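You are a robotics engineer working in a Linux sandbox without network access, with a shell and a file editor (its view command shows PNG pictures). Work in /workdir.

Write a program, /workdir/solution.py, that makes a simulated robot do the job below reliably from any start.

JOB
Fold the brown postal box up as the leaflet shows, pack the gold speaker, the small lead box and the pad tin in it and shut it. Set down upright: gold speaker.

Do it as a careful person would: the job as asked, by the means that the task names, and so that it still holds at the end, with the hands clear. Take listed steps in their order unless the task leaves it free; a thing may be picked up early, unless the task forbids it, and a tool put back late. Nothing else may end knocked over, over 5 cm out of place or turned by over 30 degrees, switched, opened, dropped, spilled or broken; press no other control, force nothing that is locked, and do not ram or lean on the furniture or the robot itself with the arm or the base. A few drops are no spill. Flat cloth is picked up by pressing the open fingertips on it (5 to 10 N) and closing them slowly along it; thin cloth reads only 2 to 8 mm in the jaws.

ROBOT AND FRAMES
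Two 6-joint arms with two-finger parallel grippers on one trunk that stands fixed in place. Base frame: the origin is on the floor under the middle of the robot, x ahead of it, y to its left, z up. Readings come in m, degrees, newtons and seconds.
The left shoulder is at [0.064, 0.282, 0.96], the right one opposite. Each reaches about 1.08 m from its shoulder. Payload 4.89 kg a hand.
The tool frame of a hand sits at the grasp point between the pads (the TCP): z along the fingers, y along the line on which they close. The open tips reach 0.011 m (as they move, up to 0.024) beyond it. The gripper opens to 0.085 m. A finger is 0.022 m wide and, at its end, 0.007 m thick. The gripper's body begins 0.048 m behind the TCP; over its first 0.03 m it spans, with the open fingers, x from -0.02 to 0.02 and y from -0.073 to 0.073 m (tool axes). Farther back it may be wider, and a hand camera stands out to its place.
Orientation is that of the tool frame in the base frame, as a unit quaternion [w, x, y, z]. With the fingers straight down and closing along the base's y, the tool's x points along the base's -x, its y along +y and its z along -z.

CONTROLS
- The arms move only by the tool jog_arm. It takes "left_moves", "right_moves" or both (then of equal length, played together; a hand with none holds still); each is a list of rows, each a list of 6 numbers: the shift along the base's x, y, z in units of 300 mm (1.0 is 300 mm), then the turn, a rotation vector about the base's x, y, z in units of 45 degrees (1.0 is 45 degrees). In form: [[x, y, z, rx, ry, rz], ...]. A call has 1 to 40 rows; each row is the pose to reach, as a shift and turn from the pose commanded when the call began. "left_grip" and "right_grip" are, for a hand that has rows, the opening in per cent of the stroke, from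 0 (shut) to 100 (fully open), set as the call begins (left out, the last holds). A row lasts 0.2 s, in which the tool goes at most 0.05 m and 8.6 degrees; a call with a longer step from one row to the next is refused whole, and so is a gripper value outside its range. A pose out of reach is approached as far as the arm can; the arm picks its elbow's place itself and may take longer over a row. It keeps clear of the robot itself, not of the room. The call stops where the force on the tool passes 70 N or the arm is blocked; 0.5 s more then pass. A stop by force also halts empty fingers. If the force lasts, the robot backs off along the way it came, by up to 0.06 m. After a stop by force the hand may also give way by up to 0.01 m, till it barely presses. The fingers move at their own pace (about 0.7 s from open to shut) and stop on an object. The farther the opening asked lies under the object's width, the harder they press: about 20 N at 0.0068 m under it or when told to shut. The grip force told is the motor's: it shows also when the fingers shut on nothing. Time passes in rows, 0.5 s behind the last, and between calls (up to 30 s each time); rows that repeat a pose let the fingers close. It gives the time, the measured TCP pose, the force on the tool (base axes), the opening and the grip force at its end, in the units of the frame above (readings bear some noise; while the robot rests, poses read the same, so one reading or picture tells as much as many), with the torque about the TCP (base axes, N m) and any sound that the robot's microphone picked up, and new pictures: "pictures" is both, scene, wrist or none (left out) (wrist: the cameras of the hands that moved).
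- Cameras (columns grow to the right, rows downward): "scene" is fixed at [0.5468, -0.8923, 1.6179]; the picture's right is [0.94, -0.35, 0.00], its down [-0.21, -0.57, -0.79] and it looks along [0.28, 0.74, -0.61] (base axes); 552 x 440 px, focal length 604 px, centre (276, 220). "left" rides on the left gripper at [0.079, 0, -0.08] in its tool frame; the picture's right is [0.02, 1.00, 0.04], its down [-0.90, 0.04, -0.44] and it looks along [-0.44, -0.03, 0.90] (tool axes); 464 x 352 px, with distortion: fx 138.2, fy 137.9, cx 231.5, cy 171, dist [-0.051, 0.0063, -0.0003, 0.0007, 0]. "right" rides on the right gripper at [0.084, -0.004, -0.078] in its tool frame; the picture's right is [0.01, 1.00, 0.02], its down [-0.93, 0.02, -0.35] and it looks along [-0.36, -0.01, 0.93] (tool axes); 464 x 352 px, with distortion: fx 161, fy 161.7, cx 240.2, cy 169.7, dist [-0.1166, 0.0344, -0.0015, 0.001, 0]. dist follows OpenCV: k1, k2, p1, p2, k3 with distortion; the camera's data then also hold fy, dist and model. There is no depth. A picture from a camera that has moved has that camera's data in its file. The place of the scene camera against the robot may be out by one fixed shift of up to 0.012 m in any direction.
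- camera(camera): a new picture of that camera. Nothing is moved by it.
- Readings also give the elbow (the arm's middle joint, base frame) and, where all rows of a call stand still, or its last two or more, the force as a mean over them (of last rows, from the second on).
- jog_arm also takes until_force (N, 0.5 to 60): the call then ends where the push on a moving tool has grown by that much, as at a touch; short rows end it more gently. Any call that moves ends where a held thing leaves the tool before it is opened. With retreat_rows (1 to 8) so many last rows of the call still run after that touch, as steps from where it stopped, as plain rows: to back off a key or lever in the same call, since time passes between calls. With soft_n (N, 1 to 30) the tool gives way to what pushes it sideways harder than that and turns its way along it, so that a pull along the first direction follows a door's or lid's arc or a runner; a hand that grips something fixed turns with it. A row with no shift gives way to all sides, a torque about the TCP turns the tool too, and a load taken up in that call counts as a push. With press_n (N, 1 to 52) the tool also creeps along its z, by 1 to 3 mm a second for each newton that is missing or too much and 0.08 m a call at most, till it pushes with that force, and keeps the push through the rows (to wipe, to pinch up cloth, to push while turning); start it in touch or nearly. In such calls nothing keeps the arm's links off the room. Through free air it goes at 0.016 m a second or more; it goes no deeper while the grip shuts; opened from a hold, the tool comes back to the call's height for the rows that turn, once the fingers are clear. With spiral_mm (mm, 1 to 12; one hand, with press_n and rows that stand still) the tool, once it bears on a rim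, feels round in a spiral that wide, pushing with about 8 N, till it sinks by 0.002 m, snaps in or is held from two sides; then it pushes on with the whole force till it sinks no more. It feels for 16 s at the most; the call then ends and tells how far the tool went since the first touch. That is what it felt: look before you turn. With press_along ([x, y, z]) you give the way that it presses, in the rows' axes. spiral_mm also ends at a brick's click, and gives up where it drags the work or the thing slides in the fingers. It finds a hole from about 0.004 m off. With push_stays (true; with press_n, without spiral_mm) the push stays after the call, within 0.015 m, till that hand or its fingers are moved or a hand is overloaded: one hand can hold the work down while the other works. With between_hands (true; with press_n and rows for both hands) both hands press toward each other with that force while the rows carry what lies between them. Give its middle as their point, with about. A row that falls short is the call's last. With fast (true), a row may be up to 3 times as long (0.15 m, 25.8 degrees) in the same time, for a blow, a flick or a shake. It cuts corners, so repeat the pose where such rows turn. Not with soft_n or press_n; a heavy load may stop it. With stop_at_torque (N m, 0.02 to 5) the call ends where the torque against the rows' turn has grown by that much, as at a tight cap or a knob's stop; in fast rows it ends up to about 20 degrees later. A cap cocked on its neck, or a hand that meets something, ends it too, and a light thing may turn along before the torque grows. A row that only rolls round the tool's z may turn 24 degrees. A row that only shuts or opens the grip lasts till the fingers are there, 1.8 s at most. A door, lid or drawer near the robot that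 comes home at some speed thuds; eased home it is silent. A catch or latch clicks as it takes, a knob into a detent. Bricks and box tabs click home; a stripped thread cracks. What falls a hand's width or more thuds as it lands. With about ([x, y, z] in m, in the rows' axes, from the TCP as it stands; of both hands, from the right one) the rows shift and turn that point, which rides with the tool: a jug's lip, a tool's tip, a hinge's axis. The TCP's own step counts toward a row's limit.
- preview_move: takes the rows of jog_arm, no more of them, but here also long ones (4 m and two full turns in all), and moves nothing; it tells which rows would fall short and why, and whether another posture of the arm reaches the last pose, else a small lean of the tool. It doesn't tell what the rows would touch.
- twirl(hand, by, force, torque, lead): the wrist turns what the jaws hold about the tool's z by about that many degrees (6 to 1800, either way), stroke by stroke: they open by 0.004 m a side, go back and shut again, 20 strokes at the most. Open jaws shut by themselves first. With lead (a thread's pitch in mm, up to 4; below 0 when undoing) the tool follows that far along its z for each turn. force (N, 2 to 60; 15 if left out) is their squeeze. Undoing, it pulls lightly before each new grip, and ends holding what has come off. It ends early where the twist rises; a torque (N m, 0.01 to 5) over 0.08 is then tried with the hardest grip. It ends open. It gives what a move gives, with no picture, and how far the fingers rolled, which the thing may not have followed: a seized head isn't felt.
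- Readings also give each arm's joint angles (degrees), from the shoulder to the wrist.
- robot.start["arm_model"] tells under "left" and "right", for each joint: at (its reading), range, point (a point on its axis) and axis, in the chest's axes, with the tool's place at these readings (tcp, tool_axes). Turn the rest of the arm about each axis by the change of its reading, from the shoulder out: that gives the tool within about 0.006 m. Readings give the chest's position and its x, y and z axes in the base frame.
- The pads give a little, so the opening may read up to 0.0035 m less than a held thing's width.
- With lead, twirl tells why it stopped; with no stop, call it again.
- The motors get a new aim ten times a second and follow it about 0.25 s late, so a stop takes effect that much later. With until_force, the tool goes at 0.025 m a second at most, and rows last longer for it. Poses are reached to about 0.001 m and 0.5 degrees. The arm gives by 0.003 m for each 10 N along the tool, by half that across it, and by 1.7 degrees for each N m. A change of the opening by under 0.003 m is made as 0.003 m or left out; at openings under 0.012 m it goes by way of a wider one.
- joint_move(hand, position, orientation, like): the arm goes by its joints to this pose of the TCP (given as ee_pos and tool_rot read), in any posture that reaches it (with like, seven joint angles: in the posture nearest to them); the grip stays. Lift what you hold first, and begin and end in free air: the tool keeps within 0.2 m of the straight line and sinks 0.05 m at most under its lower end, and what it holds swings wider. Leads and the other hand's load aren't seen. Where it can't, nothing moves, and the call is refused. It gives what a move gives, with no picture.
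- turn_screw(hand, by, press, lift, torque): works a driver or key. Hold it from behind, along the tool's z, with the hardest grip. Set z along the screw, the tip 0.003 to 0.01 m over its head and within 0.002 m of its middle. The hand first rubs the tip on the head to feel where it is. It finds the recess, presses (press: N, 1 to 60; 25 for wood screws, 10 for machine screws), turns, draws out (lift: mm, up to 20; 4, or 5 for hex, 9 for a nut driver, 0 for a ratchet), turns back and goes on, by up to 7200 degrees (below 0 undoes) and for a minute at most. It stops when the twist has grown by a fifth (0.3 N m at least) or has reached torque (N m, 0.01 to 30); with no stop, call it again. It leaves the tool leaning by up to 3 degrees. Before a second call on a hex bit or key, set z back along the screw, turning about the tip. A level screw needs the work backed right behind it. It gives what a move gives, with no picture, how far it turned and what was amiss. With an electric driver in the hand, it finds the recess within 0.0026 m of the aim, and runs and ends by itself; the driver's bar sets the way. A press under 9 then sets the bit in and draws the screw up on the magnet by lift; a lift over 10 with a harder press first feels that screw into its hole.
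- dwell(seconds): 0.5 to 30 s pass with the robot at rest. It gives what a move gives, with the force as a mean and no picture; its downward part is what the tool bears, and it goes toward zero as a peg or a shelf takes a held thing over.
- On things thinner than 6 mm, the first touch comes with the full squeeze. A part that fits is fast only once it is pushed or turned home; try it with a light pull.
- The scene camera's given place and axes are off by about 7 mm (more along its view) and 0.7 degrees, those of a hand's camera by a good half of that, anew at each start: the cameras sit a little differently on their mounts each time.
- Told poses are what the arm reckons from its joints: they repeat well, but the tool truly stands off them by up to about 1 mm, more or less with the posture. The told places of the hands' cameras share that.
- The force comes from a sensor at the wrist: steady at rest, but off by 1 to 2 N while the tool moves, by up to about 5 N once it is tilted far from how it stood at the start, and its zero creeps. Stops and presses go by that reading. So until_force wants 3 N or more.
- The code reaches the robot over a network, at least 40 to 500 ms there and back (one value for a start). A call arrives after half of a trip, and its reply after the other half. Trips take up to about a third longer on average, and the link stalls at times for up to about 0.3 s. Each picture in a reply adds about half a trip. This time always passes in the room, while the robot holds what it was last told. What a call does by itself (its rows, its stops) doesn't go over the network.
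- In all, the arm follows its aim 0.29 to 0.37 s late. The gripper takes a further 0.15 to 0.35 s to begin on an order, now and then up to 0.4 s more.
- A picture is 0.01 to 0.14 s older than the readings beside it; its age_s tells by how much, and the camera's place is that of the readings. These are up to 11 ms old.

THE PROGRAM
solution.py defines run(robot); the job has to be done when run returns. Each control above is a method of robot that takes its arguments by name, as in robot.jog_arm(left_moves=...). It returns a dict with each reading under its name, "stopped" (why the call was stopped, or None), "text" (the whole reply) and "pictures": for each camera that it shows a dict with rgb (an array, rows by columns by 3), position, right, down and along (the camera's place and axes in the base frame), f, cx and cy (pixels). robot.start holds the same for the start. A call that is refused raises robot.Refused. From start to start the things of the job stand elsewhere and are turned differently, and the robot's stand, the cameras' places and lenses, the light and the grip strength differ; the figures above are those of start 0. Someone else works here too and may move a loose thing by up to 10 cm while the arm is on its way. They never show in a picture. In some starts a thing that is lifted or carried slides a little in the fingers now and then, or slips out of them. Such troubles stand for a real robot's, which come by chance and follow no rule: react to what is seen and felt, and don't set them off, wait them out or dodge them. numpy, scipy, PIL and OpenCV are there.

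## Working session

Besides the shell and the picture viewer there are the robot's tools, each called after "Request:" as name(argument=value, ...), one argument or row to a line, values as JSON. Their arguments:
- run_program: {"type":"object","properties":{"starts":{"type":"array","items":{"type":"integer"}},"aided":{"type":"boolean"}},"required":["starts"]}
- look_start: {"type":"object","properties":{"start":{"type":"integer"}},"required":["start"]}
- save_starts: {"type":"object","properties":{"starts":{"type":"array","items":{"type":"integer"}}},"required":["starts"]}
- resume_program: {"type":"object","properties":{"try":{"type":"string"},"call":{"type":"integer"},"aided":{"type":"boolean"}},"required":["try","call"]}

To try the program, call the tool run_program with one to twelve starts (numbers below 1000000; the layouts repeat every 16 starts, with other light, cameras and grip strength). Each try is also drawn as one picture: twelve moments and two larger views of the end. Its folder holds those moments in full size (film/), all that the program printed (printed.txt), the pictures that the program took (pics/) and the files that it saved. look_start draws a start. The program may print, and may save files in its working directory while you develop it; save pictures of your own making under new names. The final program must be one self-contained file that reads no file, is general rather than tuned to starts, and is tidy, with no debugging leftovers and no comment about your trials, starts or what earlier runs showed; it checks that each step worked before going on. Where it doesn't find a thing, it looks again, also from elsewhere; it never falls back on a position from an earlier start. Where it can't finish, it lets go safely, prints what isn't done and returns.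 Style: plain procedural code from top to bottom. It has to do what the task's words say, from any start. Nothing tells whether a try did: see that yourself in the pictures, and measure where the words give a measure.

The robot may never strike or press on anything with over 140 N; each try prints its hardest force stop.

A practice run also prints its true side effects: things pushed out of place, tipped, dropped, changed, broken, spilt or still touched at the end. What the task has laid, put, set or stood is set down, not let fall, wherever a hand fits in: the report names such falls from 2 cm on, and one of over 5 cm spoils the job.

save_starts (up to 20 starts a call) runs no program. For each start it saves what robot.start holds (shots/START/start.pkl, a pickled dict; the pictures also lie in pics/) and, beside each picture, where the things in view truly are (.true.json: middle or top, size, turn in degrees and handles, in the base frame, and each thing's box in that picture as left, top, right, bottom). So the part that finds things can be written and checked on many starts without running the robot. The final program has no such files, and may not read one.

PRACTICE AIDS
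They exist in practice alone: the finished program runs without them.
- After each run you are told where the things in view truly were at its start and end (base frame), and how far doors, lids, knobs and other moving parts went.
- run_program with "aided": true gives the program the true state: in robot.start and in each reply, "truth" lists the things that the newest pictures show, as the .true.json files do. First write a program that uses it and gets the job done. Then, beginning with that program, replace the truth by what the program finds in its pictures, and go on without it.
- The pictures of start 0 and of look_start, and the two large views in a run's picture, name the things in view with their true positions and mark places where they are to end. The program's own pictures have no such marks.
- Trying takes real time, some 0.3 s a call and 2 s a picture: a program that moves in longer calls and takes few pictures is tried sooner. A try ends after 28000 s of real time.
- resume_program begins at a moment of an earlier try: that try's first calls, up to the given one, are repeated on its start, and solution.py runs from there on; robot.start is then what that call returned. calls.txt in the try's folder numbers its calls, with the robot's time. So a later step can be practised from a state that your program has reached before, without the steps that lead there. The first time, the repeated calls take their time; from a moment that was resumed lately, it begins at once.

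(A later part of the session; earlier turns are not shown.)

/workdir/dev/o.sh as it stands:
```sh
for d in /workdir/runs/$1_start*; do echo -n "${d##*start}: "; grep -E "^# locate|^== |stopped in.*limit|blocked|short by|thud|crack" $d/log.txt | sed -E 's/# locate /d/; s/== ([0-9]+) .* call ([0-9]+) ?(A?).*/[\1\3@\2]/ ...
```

Request:
run_program(
  starts=[64,69,72,73,76,67,70,79],
  aided=true,
)

```text
start 64: the program ran to its end; ended at 791 s after 322 calls; force stops 0; side effects: none; picture: runs/050_start64/film.png
truly, at the start (base frame, m): brown postal box middle [0.802, 0.246, 0.74], turned -25.0 degrees; gold speaker middle [0.852, -0.245, 0.768], turned 43.0 degrees; brown postal box inside top [0.803, 0.247, 0.741], turned -25.0 degrees; small lead box middle [0.845, -0.143, 0.758], turned -14.0 degrees; pad tin middle [0.846, -0.035, 0.755], turned 138.0 degrees; brown postal box left side middle [0.688, 0.298, 0.74], turned to -0.0 degrees (shut 90.0, open 0.0); brown postal box left front ear middle [0.651, 0.217, 0.74], turned to -0.0 degrees (shut 90.0, open 0.0); brown postal box left back ear middle [0.727, 0.38, 0.74], turned to 0.0 degrees (shut 90.0, open 0.0); brown postal box front wall middle [0.762, 0.16, 0.74], turned to -0.0 degrees (shut 90.0, open 0.0); brown postal box wall top middle [0.748, 0.129, 0.74], turned to 0.0 degrees (shut 90.0, open 0.0); brown postal box inner wall middle [0.734, 0.099, 0.74], turned to 0.0 degrees (shut 90.0, open 0.0); brown postal box back wall middle [0.842, 0.331, 0.74], turned to -0.0 degrees (shut 90.0, open 0.0); brown postal box left lid wing middle [0.779, 0.462, 0.74], turned to 0.0 degrees (shut 90.0, open 0.0); order tray middle [0.852, -0.138, 0.745], turned 177.0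 degrees; brown postal box lid middle [0.88, 0.412, 0.74], turned to -0.0 degrees (shut 90.0, open 0.0); brown postal box right side middle [0.915, 0.193, 0.74], turned to -0.0 degrees (shut 90.0, open 0.0)
truly, at the end (base frame, m): brown postal box wall top middle [0.733, 0.063, 0.801], turned to 89.3 degrees (shut 90.0, open 0.0); brown postal box front wall middle [0.733, 0.06, 0.77], turned to 89.5 degrees (shut 90.0, open 0.0); brown postal box inner wall middle [0.734, 0.067, 0.771], turned to 90.0 degrees (shut 90.0, open 0.0); brown postal box lid flap middle [0.734, 0.072, 0.768], turned to 84.7 degrees (shut 90.0, open 0.0); brown postal box lid middle [0.738, 0.131, 0.797], turned to 95.1 degrees (shut 90.0, open 0.0); brown postal box left front ear middle [0.668, 0.067, 0.77], turned to 89.6 degrees (shut 90.0, open 0.0); brown postal box right side middle [0.832, 0.118, 0.77], turned to 89.8 degrees (shut 90.0, open 0.0); brown postal box back wall middle [0.741, 0.189, 0.77], turned to 88.1 degrees (shut 90.0, open 0.0); brown postal box left back ear middle [0.676, 0.189, 0.77], turned to 89.6 degrees (shut 90.0, open 0.0); brown postal box left lid wing middle [0.65, 0.135, 0.775], turned to 96.0 degrees (shut 90.0, open 0.0); brown postal box left side middle [0.642, 0.13, 0.77], turned to 89.8 degrees (shut 90.0, open 0.0); order tray middle [0.852, -0.139, 0.745], turned 177.0 degrees; spray bottle middle [1.097, -0.258, 0.873], turned 35.0 degrees
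truly, parts that move: brown postal box left side turns from 90 (shut) to 0 (open) degrees: -0 at the start, -0.2 to 159.1 on the way, 89.8 at the end; brown postal box left front ear turns from 90 (shut) to 0 (open) degrees: -0 at the start, -71.5 to 153.9 on the way, 89.6 at the end; brown postal box left back ear turns from 90 (shut) to 0 (open) degrees: 0 at the start, -71.2 to 153.7 on the way, 89.6 at the end; brown postal box front wall turns from 90 (shut) to 0 (open) degrees: -0 at the start, -0.4 to 90.6 on the way, 89.5 at the end; brown postal box wall top turns from 90 (shut) to 0 (open) degrees: 0 at the start, -0.2 to 94.2 on the way, 89.3 at the end; brown postal box inner wall turns from 90 (shut) to 0 (open) degrees: 0 at the start, 0 to 116.8 on the way, 90 at the end; brown postal box back wall turns from 90 (shut) to 0 (open) degrees: -0 at the start, -1 to 90.4 on the way, 88.1 at the end; brown postal box left lid wing turns from 90 (shut) to 0 (open) degrees: 0 at the start, 0 to 172 on the way, 96 at the end

start 69: the program ran to its end; ended at 681 s after 338 calls; force stops 1, the hardest at 76 N; side effects: none; picture: runs/050_start69/film.png
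truly, at the start (base frame, m): brown postal box middle [0.449, 0.295, 0.733], turned -7.0 degrees; gold speaker middle [0.37, -0.054, 0.76], turned 20.0 degrees; brown postal box inside top [0.449, 0.296, 0.734], turned -7.0 degrees; small lead box middle [0.472, -0.065, 0.75], turned 177.0 degrees; pad tin middle [0.534, -0.055, 0.748], turned -69.0 degrees; brown postal box back wall middle [0.461, 0.392, 0.733], turned to -0.0 degrees (shut 90.0, open 0.0); brown postal box right side middle [0.579, 0.279, 0.733], turned to -0.0 degrees (shut 90.0, open 0.0); brown postal box right back ear middle [0.59, 0.37, 0.733], turned to 0.0 degrees (shut 90.0, open 0.0); brown postal box front wall middle [0.437, 0.197, 0.733], turned to -0.0 degrees (shut 90.0, open 0.0); brown postal box lid middle [0.472, 0.484, 0.733], turned to -0.0 degrees (shut 90.0, open 0.0); brown postal box right front ear middle [0.568, 0.187, 0.733], turned to -0.0 degrees (shut 90.0, open 0.0); brown postal box right lid wing middle [0.589, 0.473, 0.733], turned to 0.0 degrees (shut 90.0, open 0.0); order tray middle [0.463, -0.051, 0.737], turned 84.0 degrees; brown postal box wall top middle [0.433, 0.162, 0.733], turned to 0.0 degrees (shut 90.0, open 0.0); brown postal box left side middle [0.318, 0.31, 0.733], turned to -0.0 degrees (shut 90.0, open 0.0); brown postal box left back ear middle [0.33, 0.401, 0.733], turned to 0.0 degrees (shut 90.0, open 0.0)
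truly, at the end (base frame, m): brown postal box wall top middle [0.515, 0.233, 0.797], turned to 82.8 degrees (shut 90.0, open 0.0); brown postal box front wall middle [0.515, 0.229, 0.765], turned to 89.6 degrees (shut 90.0, open 0.0); brown postal box inner wall middle [0.515, 0.237, 0.766], turned to 96.5 degrees (shut 90.0, open 0.0); brown postal box lid flap middle [0.515, 0.241, 0.767], turned to 86.9 degrees (shut 90.0, open 0.0); brown postal box lid middle [0.518, 0.302, 0.796], turned to 93.0 degrees (shut 90.0, open 0.0); brown postal box right side middle [0.617, 0.291, 0.765], turned to 89.4 degrees (shut 90.0, open 0.0); brown postal box back wall middle [0.52, 0.362, 0.765], turned to 88.1 degrees (shut 90.0, open 0.0); brown postal box left lid wing middle [0.425, 0.303, 0.772], turned to 95.0 degrees (shut 90.0, open 0.0); brown postal box left side middle [0.418, 0.299, 0.765], turned to 89.4 degrees (shut 90.0, open 0.0); order tray middle [0.463, -0.052, 0.737], turned 84.0 degrees; postal box leaflet middle [0.835, 0.329, 0.864], turned -89.0 degrees; spray bottle middle [0.886, -0.078, 0.866], turned -83.0 degrees
truly, parts that move: brown postal box back wall turns from 90 (shut) to 0 (open) degrees: -0 at the start, -1.3 to 90.4 on the way, 88.1 at the end; brown postal box right side turns from 90 (shut) to 0 (open) degrees: -0 at the start, -0 to 158.9 on the way, 89.4 at the end; brown postal box right back ear turns from 90 (shut) to 0 (open) degrees: 0 at the start, -70.4 to 155.1 on the way, 89.8 at the end; brown postal box front wall turns from 90 (shut) to 0 (open) degrees: -0 at the start, -0.2 to 90.5 on the way, 89.6 at the end; brown postal box lid turns from 90 (shut) to 0 (open) degrees: -0 at the start, -0 to 93 on the way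, 93 at the end; brown postal box right front ear turns from 90 (shut) to 0 (open) degrees: -0 at the start, -70.7 to 154.6 on the way, 89.6 at the end; brown postal box right lid wing turns from 90 (shut) to 0 (open) degrees: 0 at the start, 0 to 172 on the way, 94.8 at the end; brown postal box wall top turns from 90 (shut) to 0 (open) degrees: 0 at the start, -0.2 to 91.7 on the way, 82.8 at the end
A move was cut short: stopped in row 8 (left hand): the force on the tool passed its limit at 76 N (the readings are from after the stop); the commanded pose is now the measured one

start 72: the program ran to its end; ended at 700 s after 288 calls; force stops 0; side effects: none; picture: runs/050_start72/film.png
truly, at the start (base frame, m): brown postal box middle [0.692, 0.125, 0.75], turned -83.0 degrees; gold speaker middle [0.824, -0.157, 0.778], turned -170.0 degrees; brown postal box inside top [0.694, 0.125, 0.752], turned -83.0 degrees; small lead box middle [0.974, -0.098, 0.768], turned 101.0 degrees; pad tin middle [0.876, -0.127, 0.765], turned 27.0 degrees; brown postal box left side middle [0.677, 0.257, 0.75], turned to -0.0 degrees (shut 90.0, open 0.0); brown postal box left back ear middle [0.769, 0.267, 0.75], turned to 0.0 degrees (shut 90.0, open 0.0); brown postal box left front ear middle [0.582, 0.245, 0.75], turned to -0.0 degrees (shut 90.0, open 0.0); brown postal box back wall middle [0.789, 0.137, 0.75], turned to -0.0 degrees (shut 90.0, open 0.0); brown postal box front wall middle [0.595, 0.114, 0.75], turned to -0.0 degrees (shut 90.0, open 0.0); brown postal box left lid wing middle [0.869, 0.266, 0.75], turned to 0.0 degrees (shut 90.0, open 0.0); brown postal box wall top middle [0.562, 0.11, 0.75], turned to -0.0 degrees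 (shut 90.0, open 0.0); brown postal box lid middle [0.88, 0.147, 0.75], turned to -0.0 degrees (shut 90.0, open 0.0); brown postal box inner wall middle [0.53, 0.106, 0.75], turned to -0.0 degrees (shut 90.0, open 0.0); spray bottle middle [1.004, -0.326, 0.884], turned -121.0 degrees; brown postal box right side middle [0.708, -0.006, 0.75], turned to -0.0 degrees (shut 90.0, open 0.0)
truly, at the end (base frame, m): brown postal box middle [0.638, 0.162, 0.75], turned -3.0 degrees; gold speaker middle [0.698, 0.157, 0.777], turned 178.0 degrees; brown postal box inside top [0.638, 0.164, 0.752], turned -3.0 degrees; small lead box middle [0.974, -0.098, 0.768], turned 101.0 degrees; pad tin middle [0.876, -0.127, 0.765], turned 27.0 degrees; brown postal box lid flap middle [0.65, 0.384, 0.879], turned to 48.0 degrees (shut 90.0, open 0.0); brown postal box lid middle [0.647, 0.332, 0.817], turned to 7.2 degrees (shut 90.0, open 0.0); brown postal box right lid wing middle [0.741, 0.316, 0.836], turned to 96.8 degrees (shut 90.0, open 0.0); brown postal box wall top middle [0.635, 0.098, 0.81], turned to 89.6 degrees (shut 90.0, open 0.0); brown postal box left lid wing middle [0.552, 0.326, 0.836], turned to 96.7 degrees (shut 90.0, open 0.0); brown postal box front wall middle [0.635, 0.095, 0.78], turned to 89.5 degrees (shut 90.0, open 0.0); brown postal box inner wall middle [0.635, 0.102, 0.781], turned to 89.7 degrees (shut 90.0, open 0.0); brown postal box back wall middle [0.643, 0.256, 0.765], turned to 29.2 degrees (shut 90.0, open 0.0); brown postal box left front ear middle [0.564, 0.102, 0.78], turned to 89.6 degrees (shut 90.0, open 0.0); brown postal box right side middle [0.741, 0.157, 0.78], turned to 89.5 degrees (shut 90.0, open 0.0); brown postal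 box right back ear middle [0.715, 0.225, 0.78], turned to 84.2 degrees (shut 90.0, open 0.0)
truly, parts that move: brown postal box left side turns from 90 (shut) to 0 (open) degrees: -0 at the start, -0 to 158.6 on the way, 89.5 at the end; brown postal box left back ear turns from 90 (shut) to 0 (open) degrees: 0 at the start, -69.6 to 152 on the way, 84.2 at the end; brown postal box left front ear turns from 90 (shut) to 0 (open) degrees: -0 at the start, -69.9 to 152.7 on the way, 89.6 at the end; brown postal box back wall turns from 90 (shut) to 0 (open) degrees: -0 at the start, -0.9 to 84.4 on the way, 29.2 at the end; brown postal box front wall turns from 90 (shut) to 0 (open) degrees: -0 at the start, -0.7 to 90.4 on the way, 89.5 at the end; brown postal box left lid wing turns from 90 (shut) to 0 (open) degrees: 0 at the start, 0 to 172 on the way, 96.7 at the end; brown postal box wall top turns from 90 (shut) to 0 (open) degrees: -0 at the start, -0.2 to 94.6 on the way, 89.6 at the end; brown postal box lid turns from 90 (shut) to 0 (open) degrees: -0 at the start, -0.1 to 15.9 on the way, 7.2 at the end
A move was cut short: out of reach, approached as far as the arm can: row 1 (row 1: joint 6 at its end (1 is at the shoulder); short by 0.017 m and 4.0 degrees)
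A move was cut short: out of reach, approached as far as the arm can: row 1 (row 1: joint 6 at its end (1 is at the shoulder); short by 0.018 m and 4.0 degrees)
A move was cut short: out of reach, approached as far as the arm can: row 1 (row 1: joint 6 at its end (1 is at the shoulder); short by 0.017 m and 4.0 degrees)
A move was cut short: out of reach, approached as far as the arm can: row 1 (row 1: joint 6 at its end (1 is at the shoulder); short by 0.018 m and 4.0 degrees)
Not done: pack the small lead box, pack the pad tin, shut the lid

start 73: the program ran to its end; ended at 690 s after 325 calls; force stops 0; side effects: none; picture: runs/050_start73/film.png
truly, at the start (base frame, m): brown postal box middle [0.786, 0.164, 0.739], turned -10.0 degrees; gold speaker middle [0.879, -0.179, 0.767], turned -98.0 degrees; brown postal box inside top [0.786, 0.166, 0.741], turned -10.0 degrees; small lead box middle [0.933, -0.116, 0.757], turned -118.0 degrees; pad tin middle [0.983, -0.054, 0.753], turned 111.0 degrees; brown postal box left side middle [0.66, 0.186, 0.739], turned to -0.0 degrees (shut 90.0, open 0.0); brown postal box left front ear middle [0.645, 0.095, 0.739], turned to -0.0 degrees (shut 90.0, open 0.0); brown postal box left back ear middle [0.676, 0.276, 0.739], turned to 0.0 degrees (shut 90.0, open 0.0); brown postal box left lid wing middle [0.704, 0.369, 0.739], turned to 0.0 degrees (shut 90.0, open 0.0); spray bottle middle [0.828, -0.432, 0.873], turned -143.0 degrees; brown postal box inner wall middle [0.759, 0.007, 0.739], turned to 0.0 degrees (shut 90.0, open 0.0); brown postal box front wall middle [0.77, 0.071, 0.739], turned to -0.0 degrees (shut 90.0, open 0.0); brown postal box wall top middle [0.765,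 0.038, 0.739], turned to 0.0 degrees (shut 90.0, open 0.0); brown postal box back wall middle [0.802, 0.258, 0.739], turned to -0.0 degrees (shut 90.0, open 0.0); brown postal box lid middle [0.817, 0.347, 0.739], turned to -0.0 degrees (shut 90.0, open 0.0)
truly, at the end (base frame, m): brown postal box wall top middle [0.734, 0.064, 0.798], turned to 84.6 degrees (shut 90.0, open 0.0); brown postal box front wall middle [0.734, 0.06, 0.769], turned to 89.5 degrees (shut 90.0, open 0.0); brown postal box inner wall middle [0.734, 0.068, 0.77], turned to 94.7 degrees (shut 90.0, open 0.0); brown postal box lid flap middle [0.734, 0.072, 0.768], turned to 85.7 degrees (shut 90.0, open 0.0); brown postal box lid middle [0.734, 0.133, 0.795], turned to 94.2 degrees (shut 90.0, open 0.0); brown postal box back wall middle [0.734, 0.193, 0.769], turned to 88.2 degrees (shut 90.0, open 0.0); brown postal box right side middle [0.832, 0.125, 0.769], turned to 89.6 degrees (shut 90.0, open 0.0); brown postal box left lid wing middle [0.643, 0.132, 0.774], turned to 96.1 degrees (shut 90.0, open 0.0); brown postal box left side middle [0.636, 0.127, 0.769], turned to 89.6 degrees (shut 90.0, open 0.0); order tray middle [0.939, -0.141, 0.744], turned 142.0 degrees
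truly, parts that move: brown postal box left side turns from 90 (shut) to 0 (open) degrees: -0 at the start, -0 to 158 on the way, 89.6 at the end; brown postal box left front ear turns from 90 (shut) to 0 (open) degrees: -0 at the start, -68.5 to 152.4 on the way, 89.6 at the end; brown postal box left back ear turns from 90 (shut) to 0 (open) degrees: 0 at the start, -68.1 to 151.6 on the way, 89.5 at the end; brown postal box left lid wing turns from 90 (shut) to 0 (open) degrees: 0 at the start, 0 to 172 on the way, 96.1 at the end; brown postal box inner wall turns from 90 (shut) to 0 (open) degrees: 0 at the start, 0 to 116.9 on the way, 94.7 at the end; brown postal box front wall turns from 90 (shut) to 0 (open) degrees: -0 at the start, -1 to 90.4 on the way, 89.5 at the end; brown postal box wall top turns from 90 (shut) to 0 (open) degrees: 0 at the start, -0.1 to 94.5 on the way, 84.6 at the end; brown postal box back wall turns from 90 (shut) to 0 (open) degrees: -0 at the start, -0.9 to 90.4 on the way, 88.2 at the end

start 76: the program ran to its end; ended at 686 s after 335 calls; force stops 0; side effects: none; picture: runs/050_start76/film.png
truly, at the start (base frame, m): brown postal box middle [0.417, 0.247, 0.732], turned -96.0 degrees; gold speaker middle [0.583, -0.041, 0.76], turned -23.0 degrees; brown postal box inside top [0.419, 0.247, 0.733], turned -96.0 degrees; small lead box middle [0.484, -0.028, 0.75], turned -69.0 degrees; pad tin middle [0.433, -0.064, 0.747], turned -59.0 degrees; brown postal box left lid wing middle [0.61, 0.337, 0.732], turned to 0.0 degrees (shut 90.0, open 0.0); brown postal box left back ear middle [0.518, 0.359, 0.732], turned to 0.0 degrees (shut 90.0, open 0.0); brown postal box lid middle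 [0.595, 0.228, 0.732], turned to -0.0 degrees (shut 90.0, open 0.0); brown postal box back wall middle [0.509, 0.237, 0.732], turned to -0.0 degrees (shut 90.0, open 0.0); brown postal box left side middle [0.43, 0.369, 0.732], turned to -0.0 degrees (shut 90.0, open 0.0); brown postal box lid flap middle [0.677, 0.219, 0.732], turned to -0.0 degrees (shut 90.0, open 0.0); brown postal box left front ear middle [0.343, 0.378, 0.732], turned to -0.0 degrees (shut 90.0, open 0.0); order tray middle [0.499, -0.04, 0.737], turned -71.0 degrees; postal box leaflet middle [0.898, 0.344, 0.863], turned -101.0 degrees; brown postal box right lid wing middle [0.586, 0.118, 0.732], turned to 0.0 degrees (shut 90.0, open 0.0); brown postal box right back ear middle [0.492, 0.116, 0.732], turned to 0.0 degrees (shut 90.0, open 0.0)
truly, at the end (base frame, m): brown postal box wall top middle [0.533, 0.242, 0.791], turned to 88.8 degrees (shut 90.0, open 0.0); brown postal box front wall middle [0.533, 0.239, 0.762], turned to 89.5 degrees (shut 90.0, open 0.0); brown postal box inner wall middle [0.533, 0.246, 0.762], turned to 90.5 degrees (shut 90.0, open 0.0); brown postal box lid flap middle [0.534, 0.25, 0.76], turned to 84.9 degrees (shut 90.0, open 0.0); brown postal box lid middle [0.536, 0.308, 0.788], turned to 94.9 degrees (shut 90.0, open 0.0); brown postal box right side middle [0.629, 0.298, 0.762], turned to 89.8 degrees (shut 90.0, open 0.0); brown postal box back wall middle [0.538, 0.365, 0.762], turned to 88.0 degrees (shut 90.0, open 0.0); brown postal box left lid wing middle [0.449, 0.31, 0.766], turned to 95.4 degrees (shut 90.0, open 0.0); brown postal box left side middle [0.443, 0.305, 0.762], turned to 89.8 degrees (shut 90.0, open 0.0); order tray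 middle [0.499, -0.04, 0.737], turned -70.0 degrees; postal box leaflet middle [0.898, 0.344, 0.863], turned -101.0 degrees
truly, parts that move: brown postal box left lid wing turns from 90 (shut) to 0 (open) degrees: 0 at the start, 0 to 172 on the way, 95.4 at the end; brown postal box left back ear turns from 90 (shut) to 0 (open) degrees: 0 at the start, -71.1 to 152.2 on the way, 89.5 at the end; brown postal box lid turns from 90 (shut) to 0 (open) degrees: -0 at the start, -0 to 94.9 on the way, 94.9 at the end; brown postal box back wall turns from 90 (shut) to 0 (open) degrees: -0 at the start, -0.8 to 90.4 on the way, 88 at the end; brown postal box left side turns from 90 (shut) to 0 (open) degrees: -0 at the start, -0 to 159 on the way, 89.8 at the end; brown postal box lid flap turns from 90 (shut) to 0 (open) degrees: -0 at the start, -22 to 110.7 on the way, 84.9 at the end; brown postal box left front ear turns from 90 (shut) to 0 (open) degrees: -0 at the start, -71.4 to 152.2 on the way, 89.6 at the end; brown postal box right lid wing turns from 90 (shut) to 0 (open) degrees: 0 at the start, 0 to 172 on the way, 95.3 at the end

start 67: the program ran to its end; ended at 677 s after 317 calls; force stops 0; side effects: none; picture: runs/050_start67/film.png
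truly, at the start (base frame, m): brown postal box middle [0.506, 0.142, 0.738], turned -58.0 degrees; gold speaker middle [0.364, -0.133, 0.766], turned -70.0 degrees; brown postal box inside top [0.507, 0.143, 0.74], turned -58.0 degrees; small lead box middle [0.436, -0.16, 0.756], turned 12.0 degrees; pad tin middle [0.523, -0.15, 0.752], turned 6.0 degrees; spray bottle middle [0.839, -0.209, 0.872], turned -8.0 degrees; brown postal box lid flap middle [0.733, 0.284, 0.738], turned to -0.0 degrees (shut 90.0, open 0.0); brown postal box left lid wing middle [0.601, 0.341, 0.738], turned to 0.0 degrees (shut 90.0, open 0.0); brown postal box lid middle [0.661, 0.239, 0.738], turned to -0.0 degrees (shut 90.0, open 0.0); postal box leaflet middle [0.922, 0.173, 0.87], turned -101.0 degrees; brown postal box left back ear middle [0.514, 0.301, 0.738], turned to 0.0 degrees (shut 90.0, open 0.0); brown postal box back wall middle [0.586, 0.192, 0.738], turned to -0.0 degrees (shut 90.0, open 0.0); order tray middle [0.43, -0.149, 0.743], turned 77.0 degrees; brown postal box right lid wing middle [0.726, 0.14, 0.738], turned to 0.0 degrees (shut 90.0, open 0.0); brown postal box right front ear middle [0.497, -0.018, 0.738], turned to -0.0 degrees (shut 90.0, open 0.0); brown postal box right side middle [0.575, 0.031, 0.738], turned to -0.0 degrees (shut 90.0, open 0.0)
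truly, at the end (base frame, m): brown postal box wall top middle [0.557, 0.118, 0.797], turned to 85.7 degrees (shut 90.0, open 0.0); brown postal box front wall middle [0.557, 0.115, 0.768], turned to 89.5 degrees (shut 90.0, open 0.0); brown postal box inner wall middle [0.557, 0.122, 0.769], turned to 93.6 degrees (shut 90.0, open 0.0); brown postal box lid flap middle [0.557, 0.126, 0.769], turned to 86.1 degrees (shut 90.0, open 0.0); brown postal box lid middle [0.559, 0.187, 0.795], turned to 93.7 degrees (shut 90.0, open 0.0); brown postal box right side middle [0.661, 0.176, 0.768], turned to 89.5 degrees (shut 90.0, open 0.0); brown postal box back wall middle [0.562, 0.245, 0.768], turned to 88.0 degrees (shut 90.0, open 0.0); brown postal box left lid wing middle [0.464, 0.188, 0.774], turned to 94.9 degrees (shut 90.0, open 0.0); brown postal box left side middle [0.458, 0.184, 0.768], turned to 89.5 degrees (shut 90.0, open 0.0); order tray middle [0.43, -0.149, 0.743], turned 77.0 degrees; postal box leaflet middle [0.922, 0.173, 0.87], turned -101.0 degrees; spray bottle middle [0.839, -0.209, 0.872], turned -8.0 degrees
truly, parts that move: brown postal box lid flap turns from 90 (shut) to 0 (open) degrees: -0 at the start, -24.1 to 110.4 on the way, 86.1 at the end; brown postal box left lid wing turns from 90 (shut) to 0 (open) degrees: 0 at the start, 0 to 172 on the way, 94.9 at the end; brown postal box lid turns from 90 (shut) to 0 (open) degrees: -0 at the start, -0.2 to 93.7 on the way, 93.7 at the end; brown postal box left back ear turns from 90 (shut) to 0 (open) degrees: 0 at the start, -71.4 to 153.4 on the way, 89.6 at the end; brown postal box back wall turns from 90 (shut) to 0 (open) degrees: -0 at the start, -1.3 to 90.4 on the way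, 88 at the end; brown postal box right lid wing turns from 90 (shut) to 0 (open) degrees: 0 at the start, 0 to 172 on the way, 95.1 at the end; brown postal box right front ear turns from 90 (shut) to 0 (open) degrees: -0 at the start, -69 to 151.2 on the way, 89.6 at the end; brown postal box right side turns from 90 (shut) to 0 (open) degrees: -0 at the start, -0 to 158.3 on the way, 89.5 at the end

start 70: the program ran to its end; ended at 789 s after 398 calls; force stops 0; side effects: none; picture: runs/050_start70/film.png
truly, at the start (base frame, m): brown postal box middle [0.479, 0.227, 0.742], turned -106.0 degrees; gold speaker middle [0.584, -0.137, 0.768], turned 31.0 degrees; brown postal box inside top [0.481, 0.227, 0.743], turned -106.0 degrees; small lead box middle [0.534, -0.093, 0.759], turned 112.0 degrees; pad tin middle [0.448, -0.07, 0.756], turned -2.0 degrees; brown postal box left side middle [0.517, 0.356, 0.742], turned to 0.0 degrees (shut 90.0, open 0.0); brown postal box left front ear middle [0.425, 0.383, 0.742], turned to -0.0 degrees (shut 90.0, open 0.0); brown postal box left back ear middle [0.608, 0.329, 0.742], turned to 0.0 degrees (shut 90.0, open 0.0); order tray middle [0.524, -0.11, 0.746], turned -128.0 degrees; spray bottle middle [0.801, -0.327, 0.875], turned -148.0 degrees; brown postal box front wall middle [0.385, 0.255, 0.742], turned to -0.0 degrees (shut 90.0, open 0.0); brown postal box back wall middle [0.574, 0.199, 0.742], turned to -0.0 degrees (shut 90.0, open 0.0); brown postal box wall top middle [0.353, 0.265, 0.742], turned to -0.0 degrees (shut 90.0, open 0.0); brown postal box inner wall middle [0.322, 0.274, 0.742], turned to -0.0 degrees (shut 90.0, open 0.0); brown postal box left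 lid wing middle [0.7, 0.288, 0.742], turned to 0.0 degrees (shut 90.0, open 0.0); brown postal box right lid wing middle [0.631, 0.056, 0.742], turned to 0.0 degrees (shut 90.0, open 0.0)
truly, at the end (base frame, m): brown postal box middle [0.563, 0.245, 0.742], turned -3.0 degrees; gold speaker middle [0.625, 0.239, 0.768], turned 48.0 degrees; brown postal box inside top [0.563, 0.247, 0.743], turned -3.0 degrees; small lead box middle [0.504, 0.249, 0.758], turned 87.0 degrees; pad tin middle [0.565, 0.272, 0.755], turned -35.0 degrees; brown postal box lid flap middle [0.567, 0.327, 0.934], turned to -37.8 degrees (shut 90.0, open 0.0); brown postal box lid middle [0.567, 0.334, 0.849], turned to 55.0 degrees (shut 90.0, open 0.0); brown postal box wall top middle [0.559, 0.18, 0.802], turned to 89.4 degrees (shut 90.0, open 0.0); brown postal box right lid wing middle [0.663, 0.307, 0.846], turned to 95.0 degrees (shut 90.0, open 0.0); brown postal box front wall middle [0.559, 0.177, 0.772], turned to 89.5 degrees (shut 90.0, open 0.0); brown postal box inner wall middle [0.559, 0.184, 0.772], turned to 89.9 degrees (shut 90.0, open 0.0); brown postal box back wall middle [0.567, 0.333, 0.765], turned to 50.7 degrees (shut 90.0, open 0.0); brown postal box left lid wing middle [0.469, 0.317, 0.846], turned to 94.8 degrees (shut 90.0, open 0.0); brown postal box right side middle [0.667, 0.24, 0.772], turned to 89.4 degrees (shut 90.0, open 0.0); brown postal box right back ear middle [0.641, 0.308, 0.772], turned to 86.8 degrees (shut 90.0, open 0.0); brown postal box left back ear middle [0.491, 0.316, 0.772], turned to 86.8 degrees (shut 90.0, open 0.0)
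truly, parts that move: brown postal box left side turns from 90 (shut) to 0 (open) degrees: 0 at the start, 0 to 158.8 on the way, 89.4 at the end; brown postal box left front ear turns from 90 (shut) to 0 (open) degrees: -0 at the start, -70.6 to 154 on the way, 89.6 at the end; brown postal box left back ear turns from 90 (shut) to 0 (open) degrees: 0 at the start, -70.5 to 152.9 on the way, 86.8 at the end; brown postal box front wall turns from 90 (shut) to 0 (open) degrees: -0 at the start, -0.6 to 90.4 on the way, 89.5 at the end; brown postal box back wall turns from 90 (shut) to 0 (open) degrees: -0 at the start, -1.8 to 90.5 on the way, 50.7 at the end; brown postal box wall top turns from 90 (shut) to 0 (open) degrees: -0 at the start, -0.2 to 94.9 on the way, 89.4 at the end; brown postal box inner wall turns from 90 (shut) to 0 (open) degrees: -0 at the start, -0 to 120.8 on the way, 89.9 at the end; brown postal box left lid wing turns from 90 (shut) to 0 (open) degrees: 0 at the start, 0 to 172 on the way, 94.8 at the end
Not done: shut the lid

start 79: the program ran to its end; ended at 637 s after 324 calls; force stops 1, the hardest at 70 N; side effects: none; picture: runs/050_start79/film.png
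truly, at the start (base frame, m): brown postal box middle [0.505, 0.265, 0.734], turned -64.0 degrees; gold speaker middle [0.596, -0.143, 0.76], turned -105.0 degrees; brown postal box inside top [0.507, 0.266, 0.735], turned -64.0 degrees; small lead box middle [0.566, -0.072, 0.751], turned 71.0 degrees; pad tin middle [0.562, 0.006, 0.749], turned -163.0 degrees; order tray middle [0.581, -0.087, 0.738], turned -170.0 degrees; spray bottle middle [0.832, -0.267, 0.867], turned -165.0 degrees; brown postal box left back ear middle [0.533, 0.421, 0.734], turned to 0.0 degrees (shut 90.0, open 0.0); brown postal box left side middle [0.449, 0.38, 0.734], turned to -0.0 degrees (shut 90.0, open 0.0); brown postal box back wall middle [0.595, 0.309, 0.734], turned to -0.0 degrees (shut 90.0, open 0.0); brown postal box left lid wing middle [0.632, 0.455, 0.734], turned to 0.0 degrees (shut 90.0, open 0.0); brown postal box lid middle [0.68, 0.35, 0.734], turned to -0.0 degrees (shut 90.0, open 0.0); brown postal box left front ear middle [0.365, 0.339, 0.734], turned to -0.0 degrees (shut 90.0, open 0.0); brown postal box front wall middle [0.416, 0.221, 0.734], turned to -0.0 degrees (shut 90.0, open 0.0); brown postal box right back ear middle [0.646, 0.191, 0.734], turned to 0.0 degrees (shut 90.0, open 0.0); brown postal box wall top middle [0.384, 0.205, 0.734], turned to -0.0 degrees (shut 90.0, open 0.0)
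truly, at the end (base frame, m): brown postal box middle [0.534, 0.288, 0.734], turned -11.0 degrees; gold speaker middle [0.596, -0.143, 0.76], turned -105.0 degrees; brown postal box inside top [0.535, 0.289, 0.735], turned -11.0 degrees; small lead box middle [0.566, -0.072, 0.751], turned 71.0 degrees; pad tin middle [0.562, 0.006, 0.749], turned -163.0 degrees; brown postal box lid flap middle [0.584, 0.537, 0.84], turned to 13.6 degrees (shut 90.0, open 0.0); brown postal box lid middle [0.569, 0.465, 0.79], turned to 7.5 degrees (shut 90.0, open 0.0); brown postal box wall top middle [0.522, 0.224, 0.798], turned to 88.6 degrees (shut 90.0, open 0.0); brown postal box left lid wing middle [0.48, 0.473, 0.812], turned to 95.2 degrees (shut 90.0, open 0.0); brown postal box front wall middle [0.521, 0.221, 0.766], turned to 89.6 degrees (shut 90.0, open 0.0); brown postal box inner wall middle [0.523, 0.228, 0.766], turned to 90.7 degrees (shut 90.0, open 0.0); brown postal box right lid wing middle [0.683, 0.445, 0.792], turned to 0.1 degrees (shut 90.0, open 0.0); brown postal box right side middle [0.629, 0.269, 0.766], turned to 89.1 degrees (shut 90.0, open 0.0); brown postal box back wall middle [0.553, 0.383, 0.746], turned to 22.8 degrees (shut 90.0, open 0.0); brown postal box left front ear middle [0.456, 0.237, 0.766], turned to 89.6 degrees (shut 90.0, open 0.0); brown postal box right back ear middle [0.614, 0.342, 0.766], turned to 81.7 degrees (shut 90.0, open 0.0)
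truly, parts that move: brown postal box left back ear turns from 90 (shut) to 0 (open) degrees: 0 at the start, -71 to 155 on the way, 81.7 at the end; brown postal box left side turns from 90 (shut) to 0 (open) degrees: -0 at the start, -0 to 159.1 on the way, 89.1 at the end; brown postal box back wall turns from 90 (shut) to 0 (open) degrees: -0 at the start, -1.1 to 84.2 on the way, 22.8 at the end; brown postal box left lid wing turns from 90 (shut) to 0 (open) degrees: 0 at the start, 0 to 171.8 on the way, 95.2 at the end; brown postal box lid turns from 90 (shut) to 0 (open) degrees: -0 at the start, -0.1 to 16.8 on the way, 7.5 at the end; brown postal box left front ear turns from 90 (shut) to 0 (open) degrees: -0 at the start, -71 to 154.9 on the way, 89.6 at the end; brown postal box front wall turns from 90 (shut) to 0 (open) degrees: -0 at the start, -1 to 90.6 on the way, 89.6 at the end; brown postal box right back ear turns from 90 (shut) to 0 (open) degrees: 0 at the start, -72.1 to 154.5 on the way, 81.7 at the end
A move was cut short: stopped in row 21 (left hand): the force on the tool passed its limit at 70 N (the readings are from after the stop); the commanded pose is now the measured one
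Not done: fold the lid's wings and flap, stand the box on its floor, pack the gold speaker, pack the small lead box, pack the pad tin, shut the lid
```

```bash
cd /workdir; bash dev/o.sh 050
```

```text
64: [0@0] d6 [1@20] d0 d12 d0 d4 [2@40] d1 [3@73] d4 [4@118] d4 [5@161] [6@184] d2 [7@226] d0 [8@240] d0 [9@260] d1 [10@280] d1 [11@300] d2 
67: [0@0] d2 [1@21] d1 d6 [2@31] d0 [3@64] d2 [4@110] d4 [5@149] [6@169] d4 [7@218] d0 [8@232] d1 [9@255] d1 [10@277] d1 [11@296] d3 
69: [0@0] d5 [1@21] d1 STOP76(drag@25) d1 [1A@30] d1 d8 [2@40] d1 [3@73] d3 [4@116] d5 [5@166] [6@188] d1 [7@238] d1 [8@252] d0 [9@275] d1 [10@297] d1 [11@316] d2 
70: [0@0] d3 [1@21] d0 d12 d0 d9 [2@41] d0 [3@74] d4 [4@119] d5 [5@160] [6@181] d2 [7@216] d1 [8@230] d1 [9@250] d1 [10@270] d1 [11@290] d2 d9 [11A@317] d1 d3 [11A@344] d2 d2 [11A@371] d2 d2 
72: [0@0] d5 [1@20] d0 d10 [2@31] d1 [3@64] d2 [4@107] d4 [5@151] [6@173] d4 [7@216] d1 [8@230] d1 [9@248] SHORT0.003(travel@252) SHORT0.017(travel@253) d2 [9A@258] SHORT0.003(travel@262) SHORT0.018(travel@263) d0 [9A@268] SHORT0.003(travel@272) SHORT0.017(travel@273) d0 [9A@278] SHORT0.004(travel@282) SHORT0.018(travel@283) d0 
73: [0@0] d7 [1@21] d0 d10 [2@31] d0 [3@65] d3 [4@110] d4 [5@154] [6@177] d2 [7@228] d3 [8@242] d0 [9@260] d1 [10@281] d0 [11@302] d2 
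76: [0@0] d7 [1@20] d1 d12 d1 d5 [2@40] d1 [3@70] d3 [4@117] d6 [5@155] [6@176] d3 [7@225] d2 [8@239] d1 [9@259] d2 [10@281] d2 [10A@293] d1 [11@313] d3 
79: [0@0] d6 [1@22] d0 d5 [2@32] d1 [3@65] d2 [4@108] d2 [5@162] [6@184] d2 STOP70(push_over@202) d21 [6A@207] d1 d1 [6A@245] d1 d2 [6A@285] d1 d1 
```

```bash
cd /workdir && python3 dev/l.py 050_start69 21 31 | cut -c1-400; python3 dev/l.py 050_start79 184 246 h | cut -c1-600;  python3 dev/l.py 050_start70 181 216 | cut -c1-600; python3 dev/l.py 050_start70 290 345 | cut -c1-600
```

```text
##### 050_start69

##### 050_start79

##### 050_start70

##### 050_start70
```

```bash
cd /workdir && cat dev/l.py; python3 dev/l.py 050_start69 1 1 | cut -c1-400; python3 dev/l.py 050_start79 6 6 h | cut -c1-600 | head -32;  python3 dev/l.py 050_start70 5 6 | cut -c1-600; python3 dev/l.py 050_start70 11 11 | cut -c1-600 | head -10
```

```text
"""l.py run[_startN] [from_step [to_step]] [s]: compact log; s = summary only"""
import sys,re,glob
a=[x for x in sys.argv[2:] if x.isdigit()]; lo=int(a[0]) if a else 0; hi=int(a[1]) if len(a)>1 else 99; brief='s' in sys.argv
for d in sorted(glob.glob(f'/workdir/runs/{sys.argv[1]}'+('' if 'start' in sys.argv[1] else '_*'))):
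    last={}; lb=None; out='\n##### '+d.split('/')[-1]; k=0; prev=''
    for l in open(d+'/log.txt'):
        l=l.rstrip(); add=''
        if l.startswith('=='): k=int(l.split()[1]); add='\n'+l; prev=''
        elif l.startswith('#'): add=' #'+l[2:].replace('search_box','S').replace('fit_box','F').replace('read_fold','R').replace('spot_item','I').replace('locate ','d').replace('gold speaker','G').replace('small lead box','B').replace('pad tin','T').replace("'",'')
        elif ' None ' in l or l.endswith('None'):
            m=re.search(r'box (\[.*?\] \S+)',l); s=''
            if m and m[1]!=lb: lb=m[1]; s+=' '+re.sub(' 0$','',lb)
            for n,v in re.findall(r' ([a-z]+)(-?\d+)(?= |$)',l):
                if abs(int(v)-last.get(n,0))>1: last[n]=int(v); s+=f' {n}{v}'
            add=' >'+s if s else ''
        else:
            w=l.split(); odd=re.search('stopped|short|heard|reach|REFUSED|left the',l); big=max([abs(int(v)) for f in re.findall(r'[LRlr] \[([-0-9,]*)\]',l) for v in f.split(',')]+[0])
            if odd or big>42 or not brief and (w[1]!='travel' or re.search(r'[LR] \[[-0-9,]*([6-9]|\d\d)',l)):
                t=l if 'h' in sys.argv[2:] else re.sub(r' [lr] \[[-0-9,]*\]','',l); t=re.sub(r'stopped in row.*held thing left.*','LEFT',t).replace('the commanded pose is now the measured one','')
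                add=('; '+' '.join(t.split()[3:]) if w[1]==prev and not odd else '\n'+t); prev=w[1]
        if lo<=k<=hi: out+=add
    print(out)

##### 050_start69
== 1 lay it ready call 21
22 drag 39.1 L R > [1,-1,-0,0.1] #F 324 [0,-1,-0,0.0] #S 0.67 #d1
25 drag 42.0 L [-1,0,4] e[0,0,14] R e[0,0,13] stopped in row 8 (left hand): the force on the tool passed its limit at 76 N (the readings are from after the stop); 
26 let_go 43.7 L [0,0,2] R o85.1
27 stand_back 45.4 L R; L o84.7 R o85.1 > [0,-1,-0,0.0] #F 572 [0,-1,-0,0.1] #S 0.96 #d1
== 1 lay it ready call 30 AGAIN
31 drag 52.9 L R > [0,-1,-0,0.1] #F 334 [0,-1,-0,0.1] #S 0.68 #d1; L [0,-1,5] R [0,0,3]; L [0,-2,3] R [-1,-1,2]; L R
37 stand_back 63.4 L R; L o84.7 R o85.1 > [6,1,-0,1.0] #F 567 [-0,-1,-0,0.1] #S 0.95 #d8

##### 050_start79
== 6 fold the lid's wings and flap call 184
186 fold_lid_edges 397.7 R o40.3
189 hold_down 408.3 R
190 press 410.0 R [-3,-4,16] e[0,1,8]; R [-6,-8,26] e[0,0,15]
192 hold_down 412.3 R [2,5,24] e[3,4,15] > [-2,-11,-41,-0.0] 32 l5 t89 #F 120 [-1,-9,-41,-0.2] 77,83,86,76,81,79,90,90,90,12,20,18,-2 #S 0.31 #F 7 [-18,74,-41,-0.2] 77,83,86,75,81,95,90,90,90,16,33,-8,-3 #F 122 [-1,-9,-41,-0.3] 77,83,86,76,81,90,90,90,90,12,28,27,-2 #S 0.27 #F 122 [-1,-9,-41,-0.3] 77,83,86,76,81,90,90,90,90,12,28,27,-2 #d2
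195 press 419.1 L [-2,-1,7] e[-1,0,3] r [2,6,24]
196 lift_edge 420.2 L [-2,-1,4] e[-2,0,1] r [2,5,24]
197 press 421.8 L [-2,0,4] r [2,5,24]; L [-10,1,4] e[-3,0,1] r [2,5,24]
199 lift_edge 426.4 L [-10,2,8] e[-3,1,2] r [3,6,23]; L r [2,4,24]
202 push_over 434.5 L [-2,0,3] e[0,0,6] r [-1,-2,4] stopped in row 21 (left hand): the force on the tool passed its limit at 70 N (the readings are from after the stop); 
203 let_go 436.2 L [-2,0,2] R [0,-1,4]
204 stand_back 438.0 L R; L o84.7 R o85.2 > [4,-4,-31,8.7] 27 nw95 #F 186 [-1,-6,-31,-0.3] 77,83,89,80,79,87,88,90,90,14,27,25,4 #S 0.42 #F 60 [10,-25,-31,9.6] 77,83,83,76,81,86,90,90,90,14,23,14,13 #F 242 [-1,-6,-31,-0.3] 77,83,89,83,82,89,88,90,90,14,28,27,5 #S 0.81 #F 241 [-1,-6,-31,-0.3] 77,82,89,83,81,89,88,90,90,14,28,27,5 #d21
== 6 fold the lid's wings and flap call 207 AGAIN
209 fold_lid_edges 447.9 R o39.6
212 hold_down 454.6 R e[0,1,-2]
213 press 456.4 R [-3,-5,15] e[0,1,8]; R [-6,-9,27] e[0,1,15]
215 hold_down 458.6 R [4,7,23] e[3,4,15] > [-2,-9,-41,-0.3] 32 #F 74 [-1,-9,-41,-0.0] 77,83,89,83,82,89,88,90,90,10,15,14,-1 #S 0.23 #F 8 [5,84,-41,0.0] 77,83,89,83,82,117,88,90,90,14,33,-4,-0 #F 77 [-2,-9,-41,-0.1] 77,83,89,83,82,89,88,90,90,10,30,29,-1 #S 0.22 #d1
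218 press 465.8 L [-2,-1,7] e[-1,1,2] r [4,8,23]
219 lift_edge 466.9 L [-3,0,4] r [4,8,23]
220 press 468.4 L [-3,0,6] r [4,8,23]; L [-4,0,6] r [4,8,23]; L [-4,0,6] r [4,7,23]; L [-4,0,6] e[-2,1,1] r [4,7,23]; L [-3,-2,9] e[-1,0,2] r [4,7,23]
227 lift_edge 478.9 L [-3,-1,5] r [4,7,23]
228 press 480.4 L [-4,-1,6] r [4,7,23]; L [-4,0,6] r [4,7,23]; L [-4,1,6] e[-2,0,1] r [4,7,23]; L [-4,0,6] r [4,7,23]; L [-3,-2,8] e[-1,0,2] r [4,7,23]
235 lift_edge 490.9 L [-4,-1,7] e[-1,1,2] r [4,7,23]
236 press 492.4 L [-4,0,7] e[-1,1,2] r [4,7,23]; L [-6,0,9] e[-2,1,2] r [4,7,23]; L [-5,1,7] e[-2,0,2] r [4,6,23]; L [-6,0,9] e[-2,1,2] r [4,7,23]; L [-5,-1,9] e[-2,1,2] r [4,7,23]
241 let_go 499.6 L [0,-1,3] o85.2 R [0,-1,5]
242 stand_back 501.3 L R; L o84.7 R o85.2 > [1,2,-0,-0.0] l8 b26 #F 239 [0,1,-0,-0.2] 79,86,89,85,85,90,89,90,90,12,26,-0,6 #S 0.85 #F 97 [-10,19,-0,-8.8] 77,83,97,84,73,69,79,90,90,17,16,-7,1 #F 243 [0,1,-0,-0.2] 79,85,89,85,85,90,89,90,90,12,26,-0,6 #S 0.76 #F 36 [-17,66,-0,-15.8] 77,83,89,83,82,76,88,90,90,10,24,17,2 #d1
== 6 fold the lid's wings and flap call 245 AGAIN
247 fold_lid_edges 511.6 R o39.6
250 hold_down 518.4 R
251 press 520.1 R [-3,-5,15] e[0,1,8]; R [-6,-8,25] e[0,1,15]

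##### 050_start70
== 5 raise the back wall call 160
161 draw_near 339.6 R e[1,1,4] o9.6g32; R [1,1,13] e[1,0,6]
165 press 348.1 L [-2,2,8] e[0,1,2]
166 lift_edge 349.1 L [-2,1,5]
167 press 350.6 L [-1,6,4] e[0,2,1]; L [-1,8,5] e[0,3,1]
169 lift_edge 355.1 L [0,6,4] e[0,2,1]; L
171 raise_back 358.0 L [2,-2,0] o39.6; L; L [2,-5,0] o2.9g27
174 press 363.6 L [3,-10,0] e[0,-3,-1]
175 raise_back 368.7 L [1,1,-5] > [-0,-1,-4,-0.3] 3 flap-20 l11 b87 rbe89; L [1,-3,-1]; L o85.2; L > [1,-0,-1,-0.3] i88 flap17 rbe85 b32 nbe85 #R back 35
== 6 fold the lid's wings and flap call 181
183 fold_lid_edges 384.8 R e[1,-1,6] o40.4
186 hold_down 395.4 R e[1,-2,-1]
187 press 397.1 R [-4,-4,17] e[0,-1,10]; R [-6,-6,26] e[0,-1,15]
189 hold_down 399.2 R [3,7,23] e[3,2,15] > [-0,-12,-41,-0.3] 33 b30 l3 t92 #F 79 [2,-11,-41,0.9] 77,81,87,78,85,87,90,90,90,18,26,23,-2 #S 0.43 #F 13 [-3,98,-41,14.9] 77,81,87,78,85,93,90,90,90,16,24,2,-1 #F 156 [0,-10,-41,-0.0] 77,81,92,79,85,87,90,90,90,27,30,27,-5 #S 0.35 #d2
192 press 405.7 L [-2,-1,11] e[0,1,2]
193 lift_edge 406.8 L [0,-1,4]
194 press 408.2 L [-3,-1,3]; L [-10,1,4] e[-3,1,-1]
196 lift_edge 412.8 L [-11,1,8] e[-3,0,1]; L
199 push_over 422.6 L [-6,-3,18] e[-1,1,5]; L > [0,-9,-41,-0.0] 33 nw96 #R (wing, -1) 100
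205 press 432.1 L [1,-2,7] e[1,0,2]
206 lift_edge 433.1 L [0,0,5]
207 press 434.6 L [4,0,4] e[2,0,1]; L [7,-1,5] e[3,0,1]
209 lift_edge 439.1 L [6,-2,4] e[3,1,1]; L
212 push_over 448.9 L [0,-2,16] e[1,1,5]; L > rw96 #R (wing, 1) 100

##### 050_start70
== 11 shut the lid call 290
292 press 586.4 R [-2,-1,12] e[1,-2,5]; R [-3,-1,16] e[1,-2,7] #F 233 [-0,0,-1,-0.3] 84,84,90,81,85,90,88,85,90,16,31,4,96,98 #S 0.75 #d2
298 shut_lid 603.2 L [1,4,-1] e[0,2,-1]; L [3,3,2] e[0,2,0]; R [2,1,0]; R > [-2,6,-1,0.7] l52 flap-42 b90 nbe90 rbe90; L [0,3,9] e[1,2,3] R [-1,-5,6] e[0,-3,2]; R e[1,-2,-1] > [-2,8,-1,0.7] l73; L [-2,3,11] e[1,0,3] > l92; L e[0,1,-2]
309 stand_back 624.0 L R e[0,-2,-2]; L o85.2 R e[0,-2,-1] o85.2 > flap-36 l51 b50 #R lid 10
313 let_go 629.5 L o85.2 R o85.2
314 stand_back 630.4 L R; L o85.2 R e[0,-2,-1] o85.2 #F 140 [-1,0,-1,0.4] 84,86,91,83,86,89,89,85,90,60,55,46,99,99 #S 0.60 #F 135 [0,0,-1,0.4] 84,86,90,83,86,90,89,85,90,55,49,53,96,97 #d9
== 11 shut the lid call 317 AGAIN
319 press 638.4 R [-2,-1,10] e[1,-1,4]; R [-3,-1,16] e[1,-1,7] > [-1,0,-1,0.4] nbe87 #F 122 [-1,0,-1,-0.2] 83,86,90,83,86,89,90,89,90,62,47,54,99,96 #S 0.70 #d1
```

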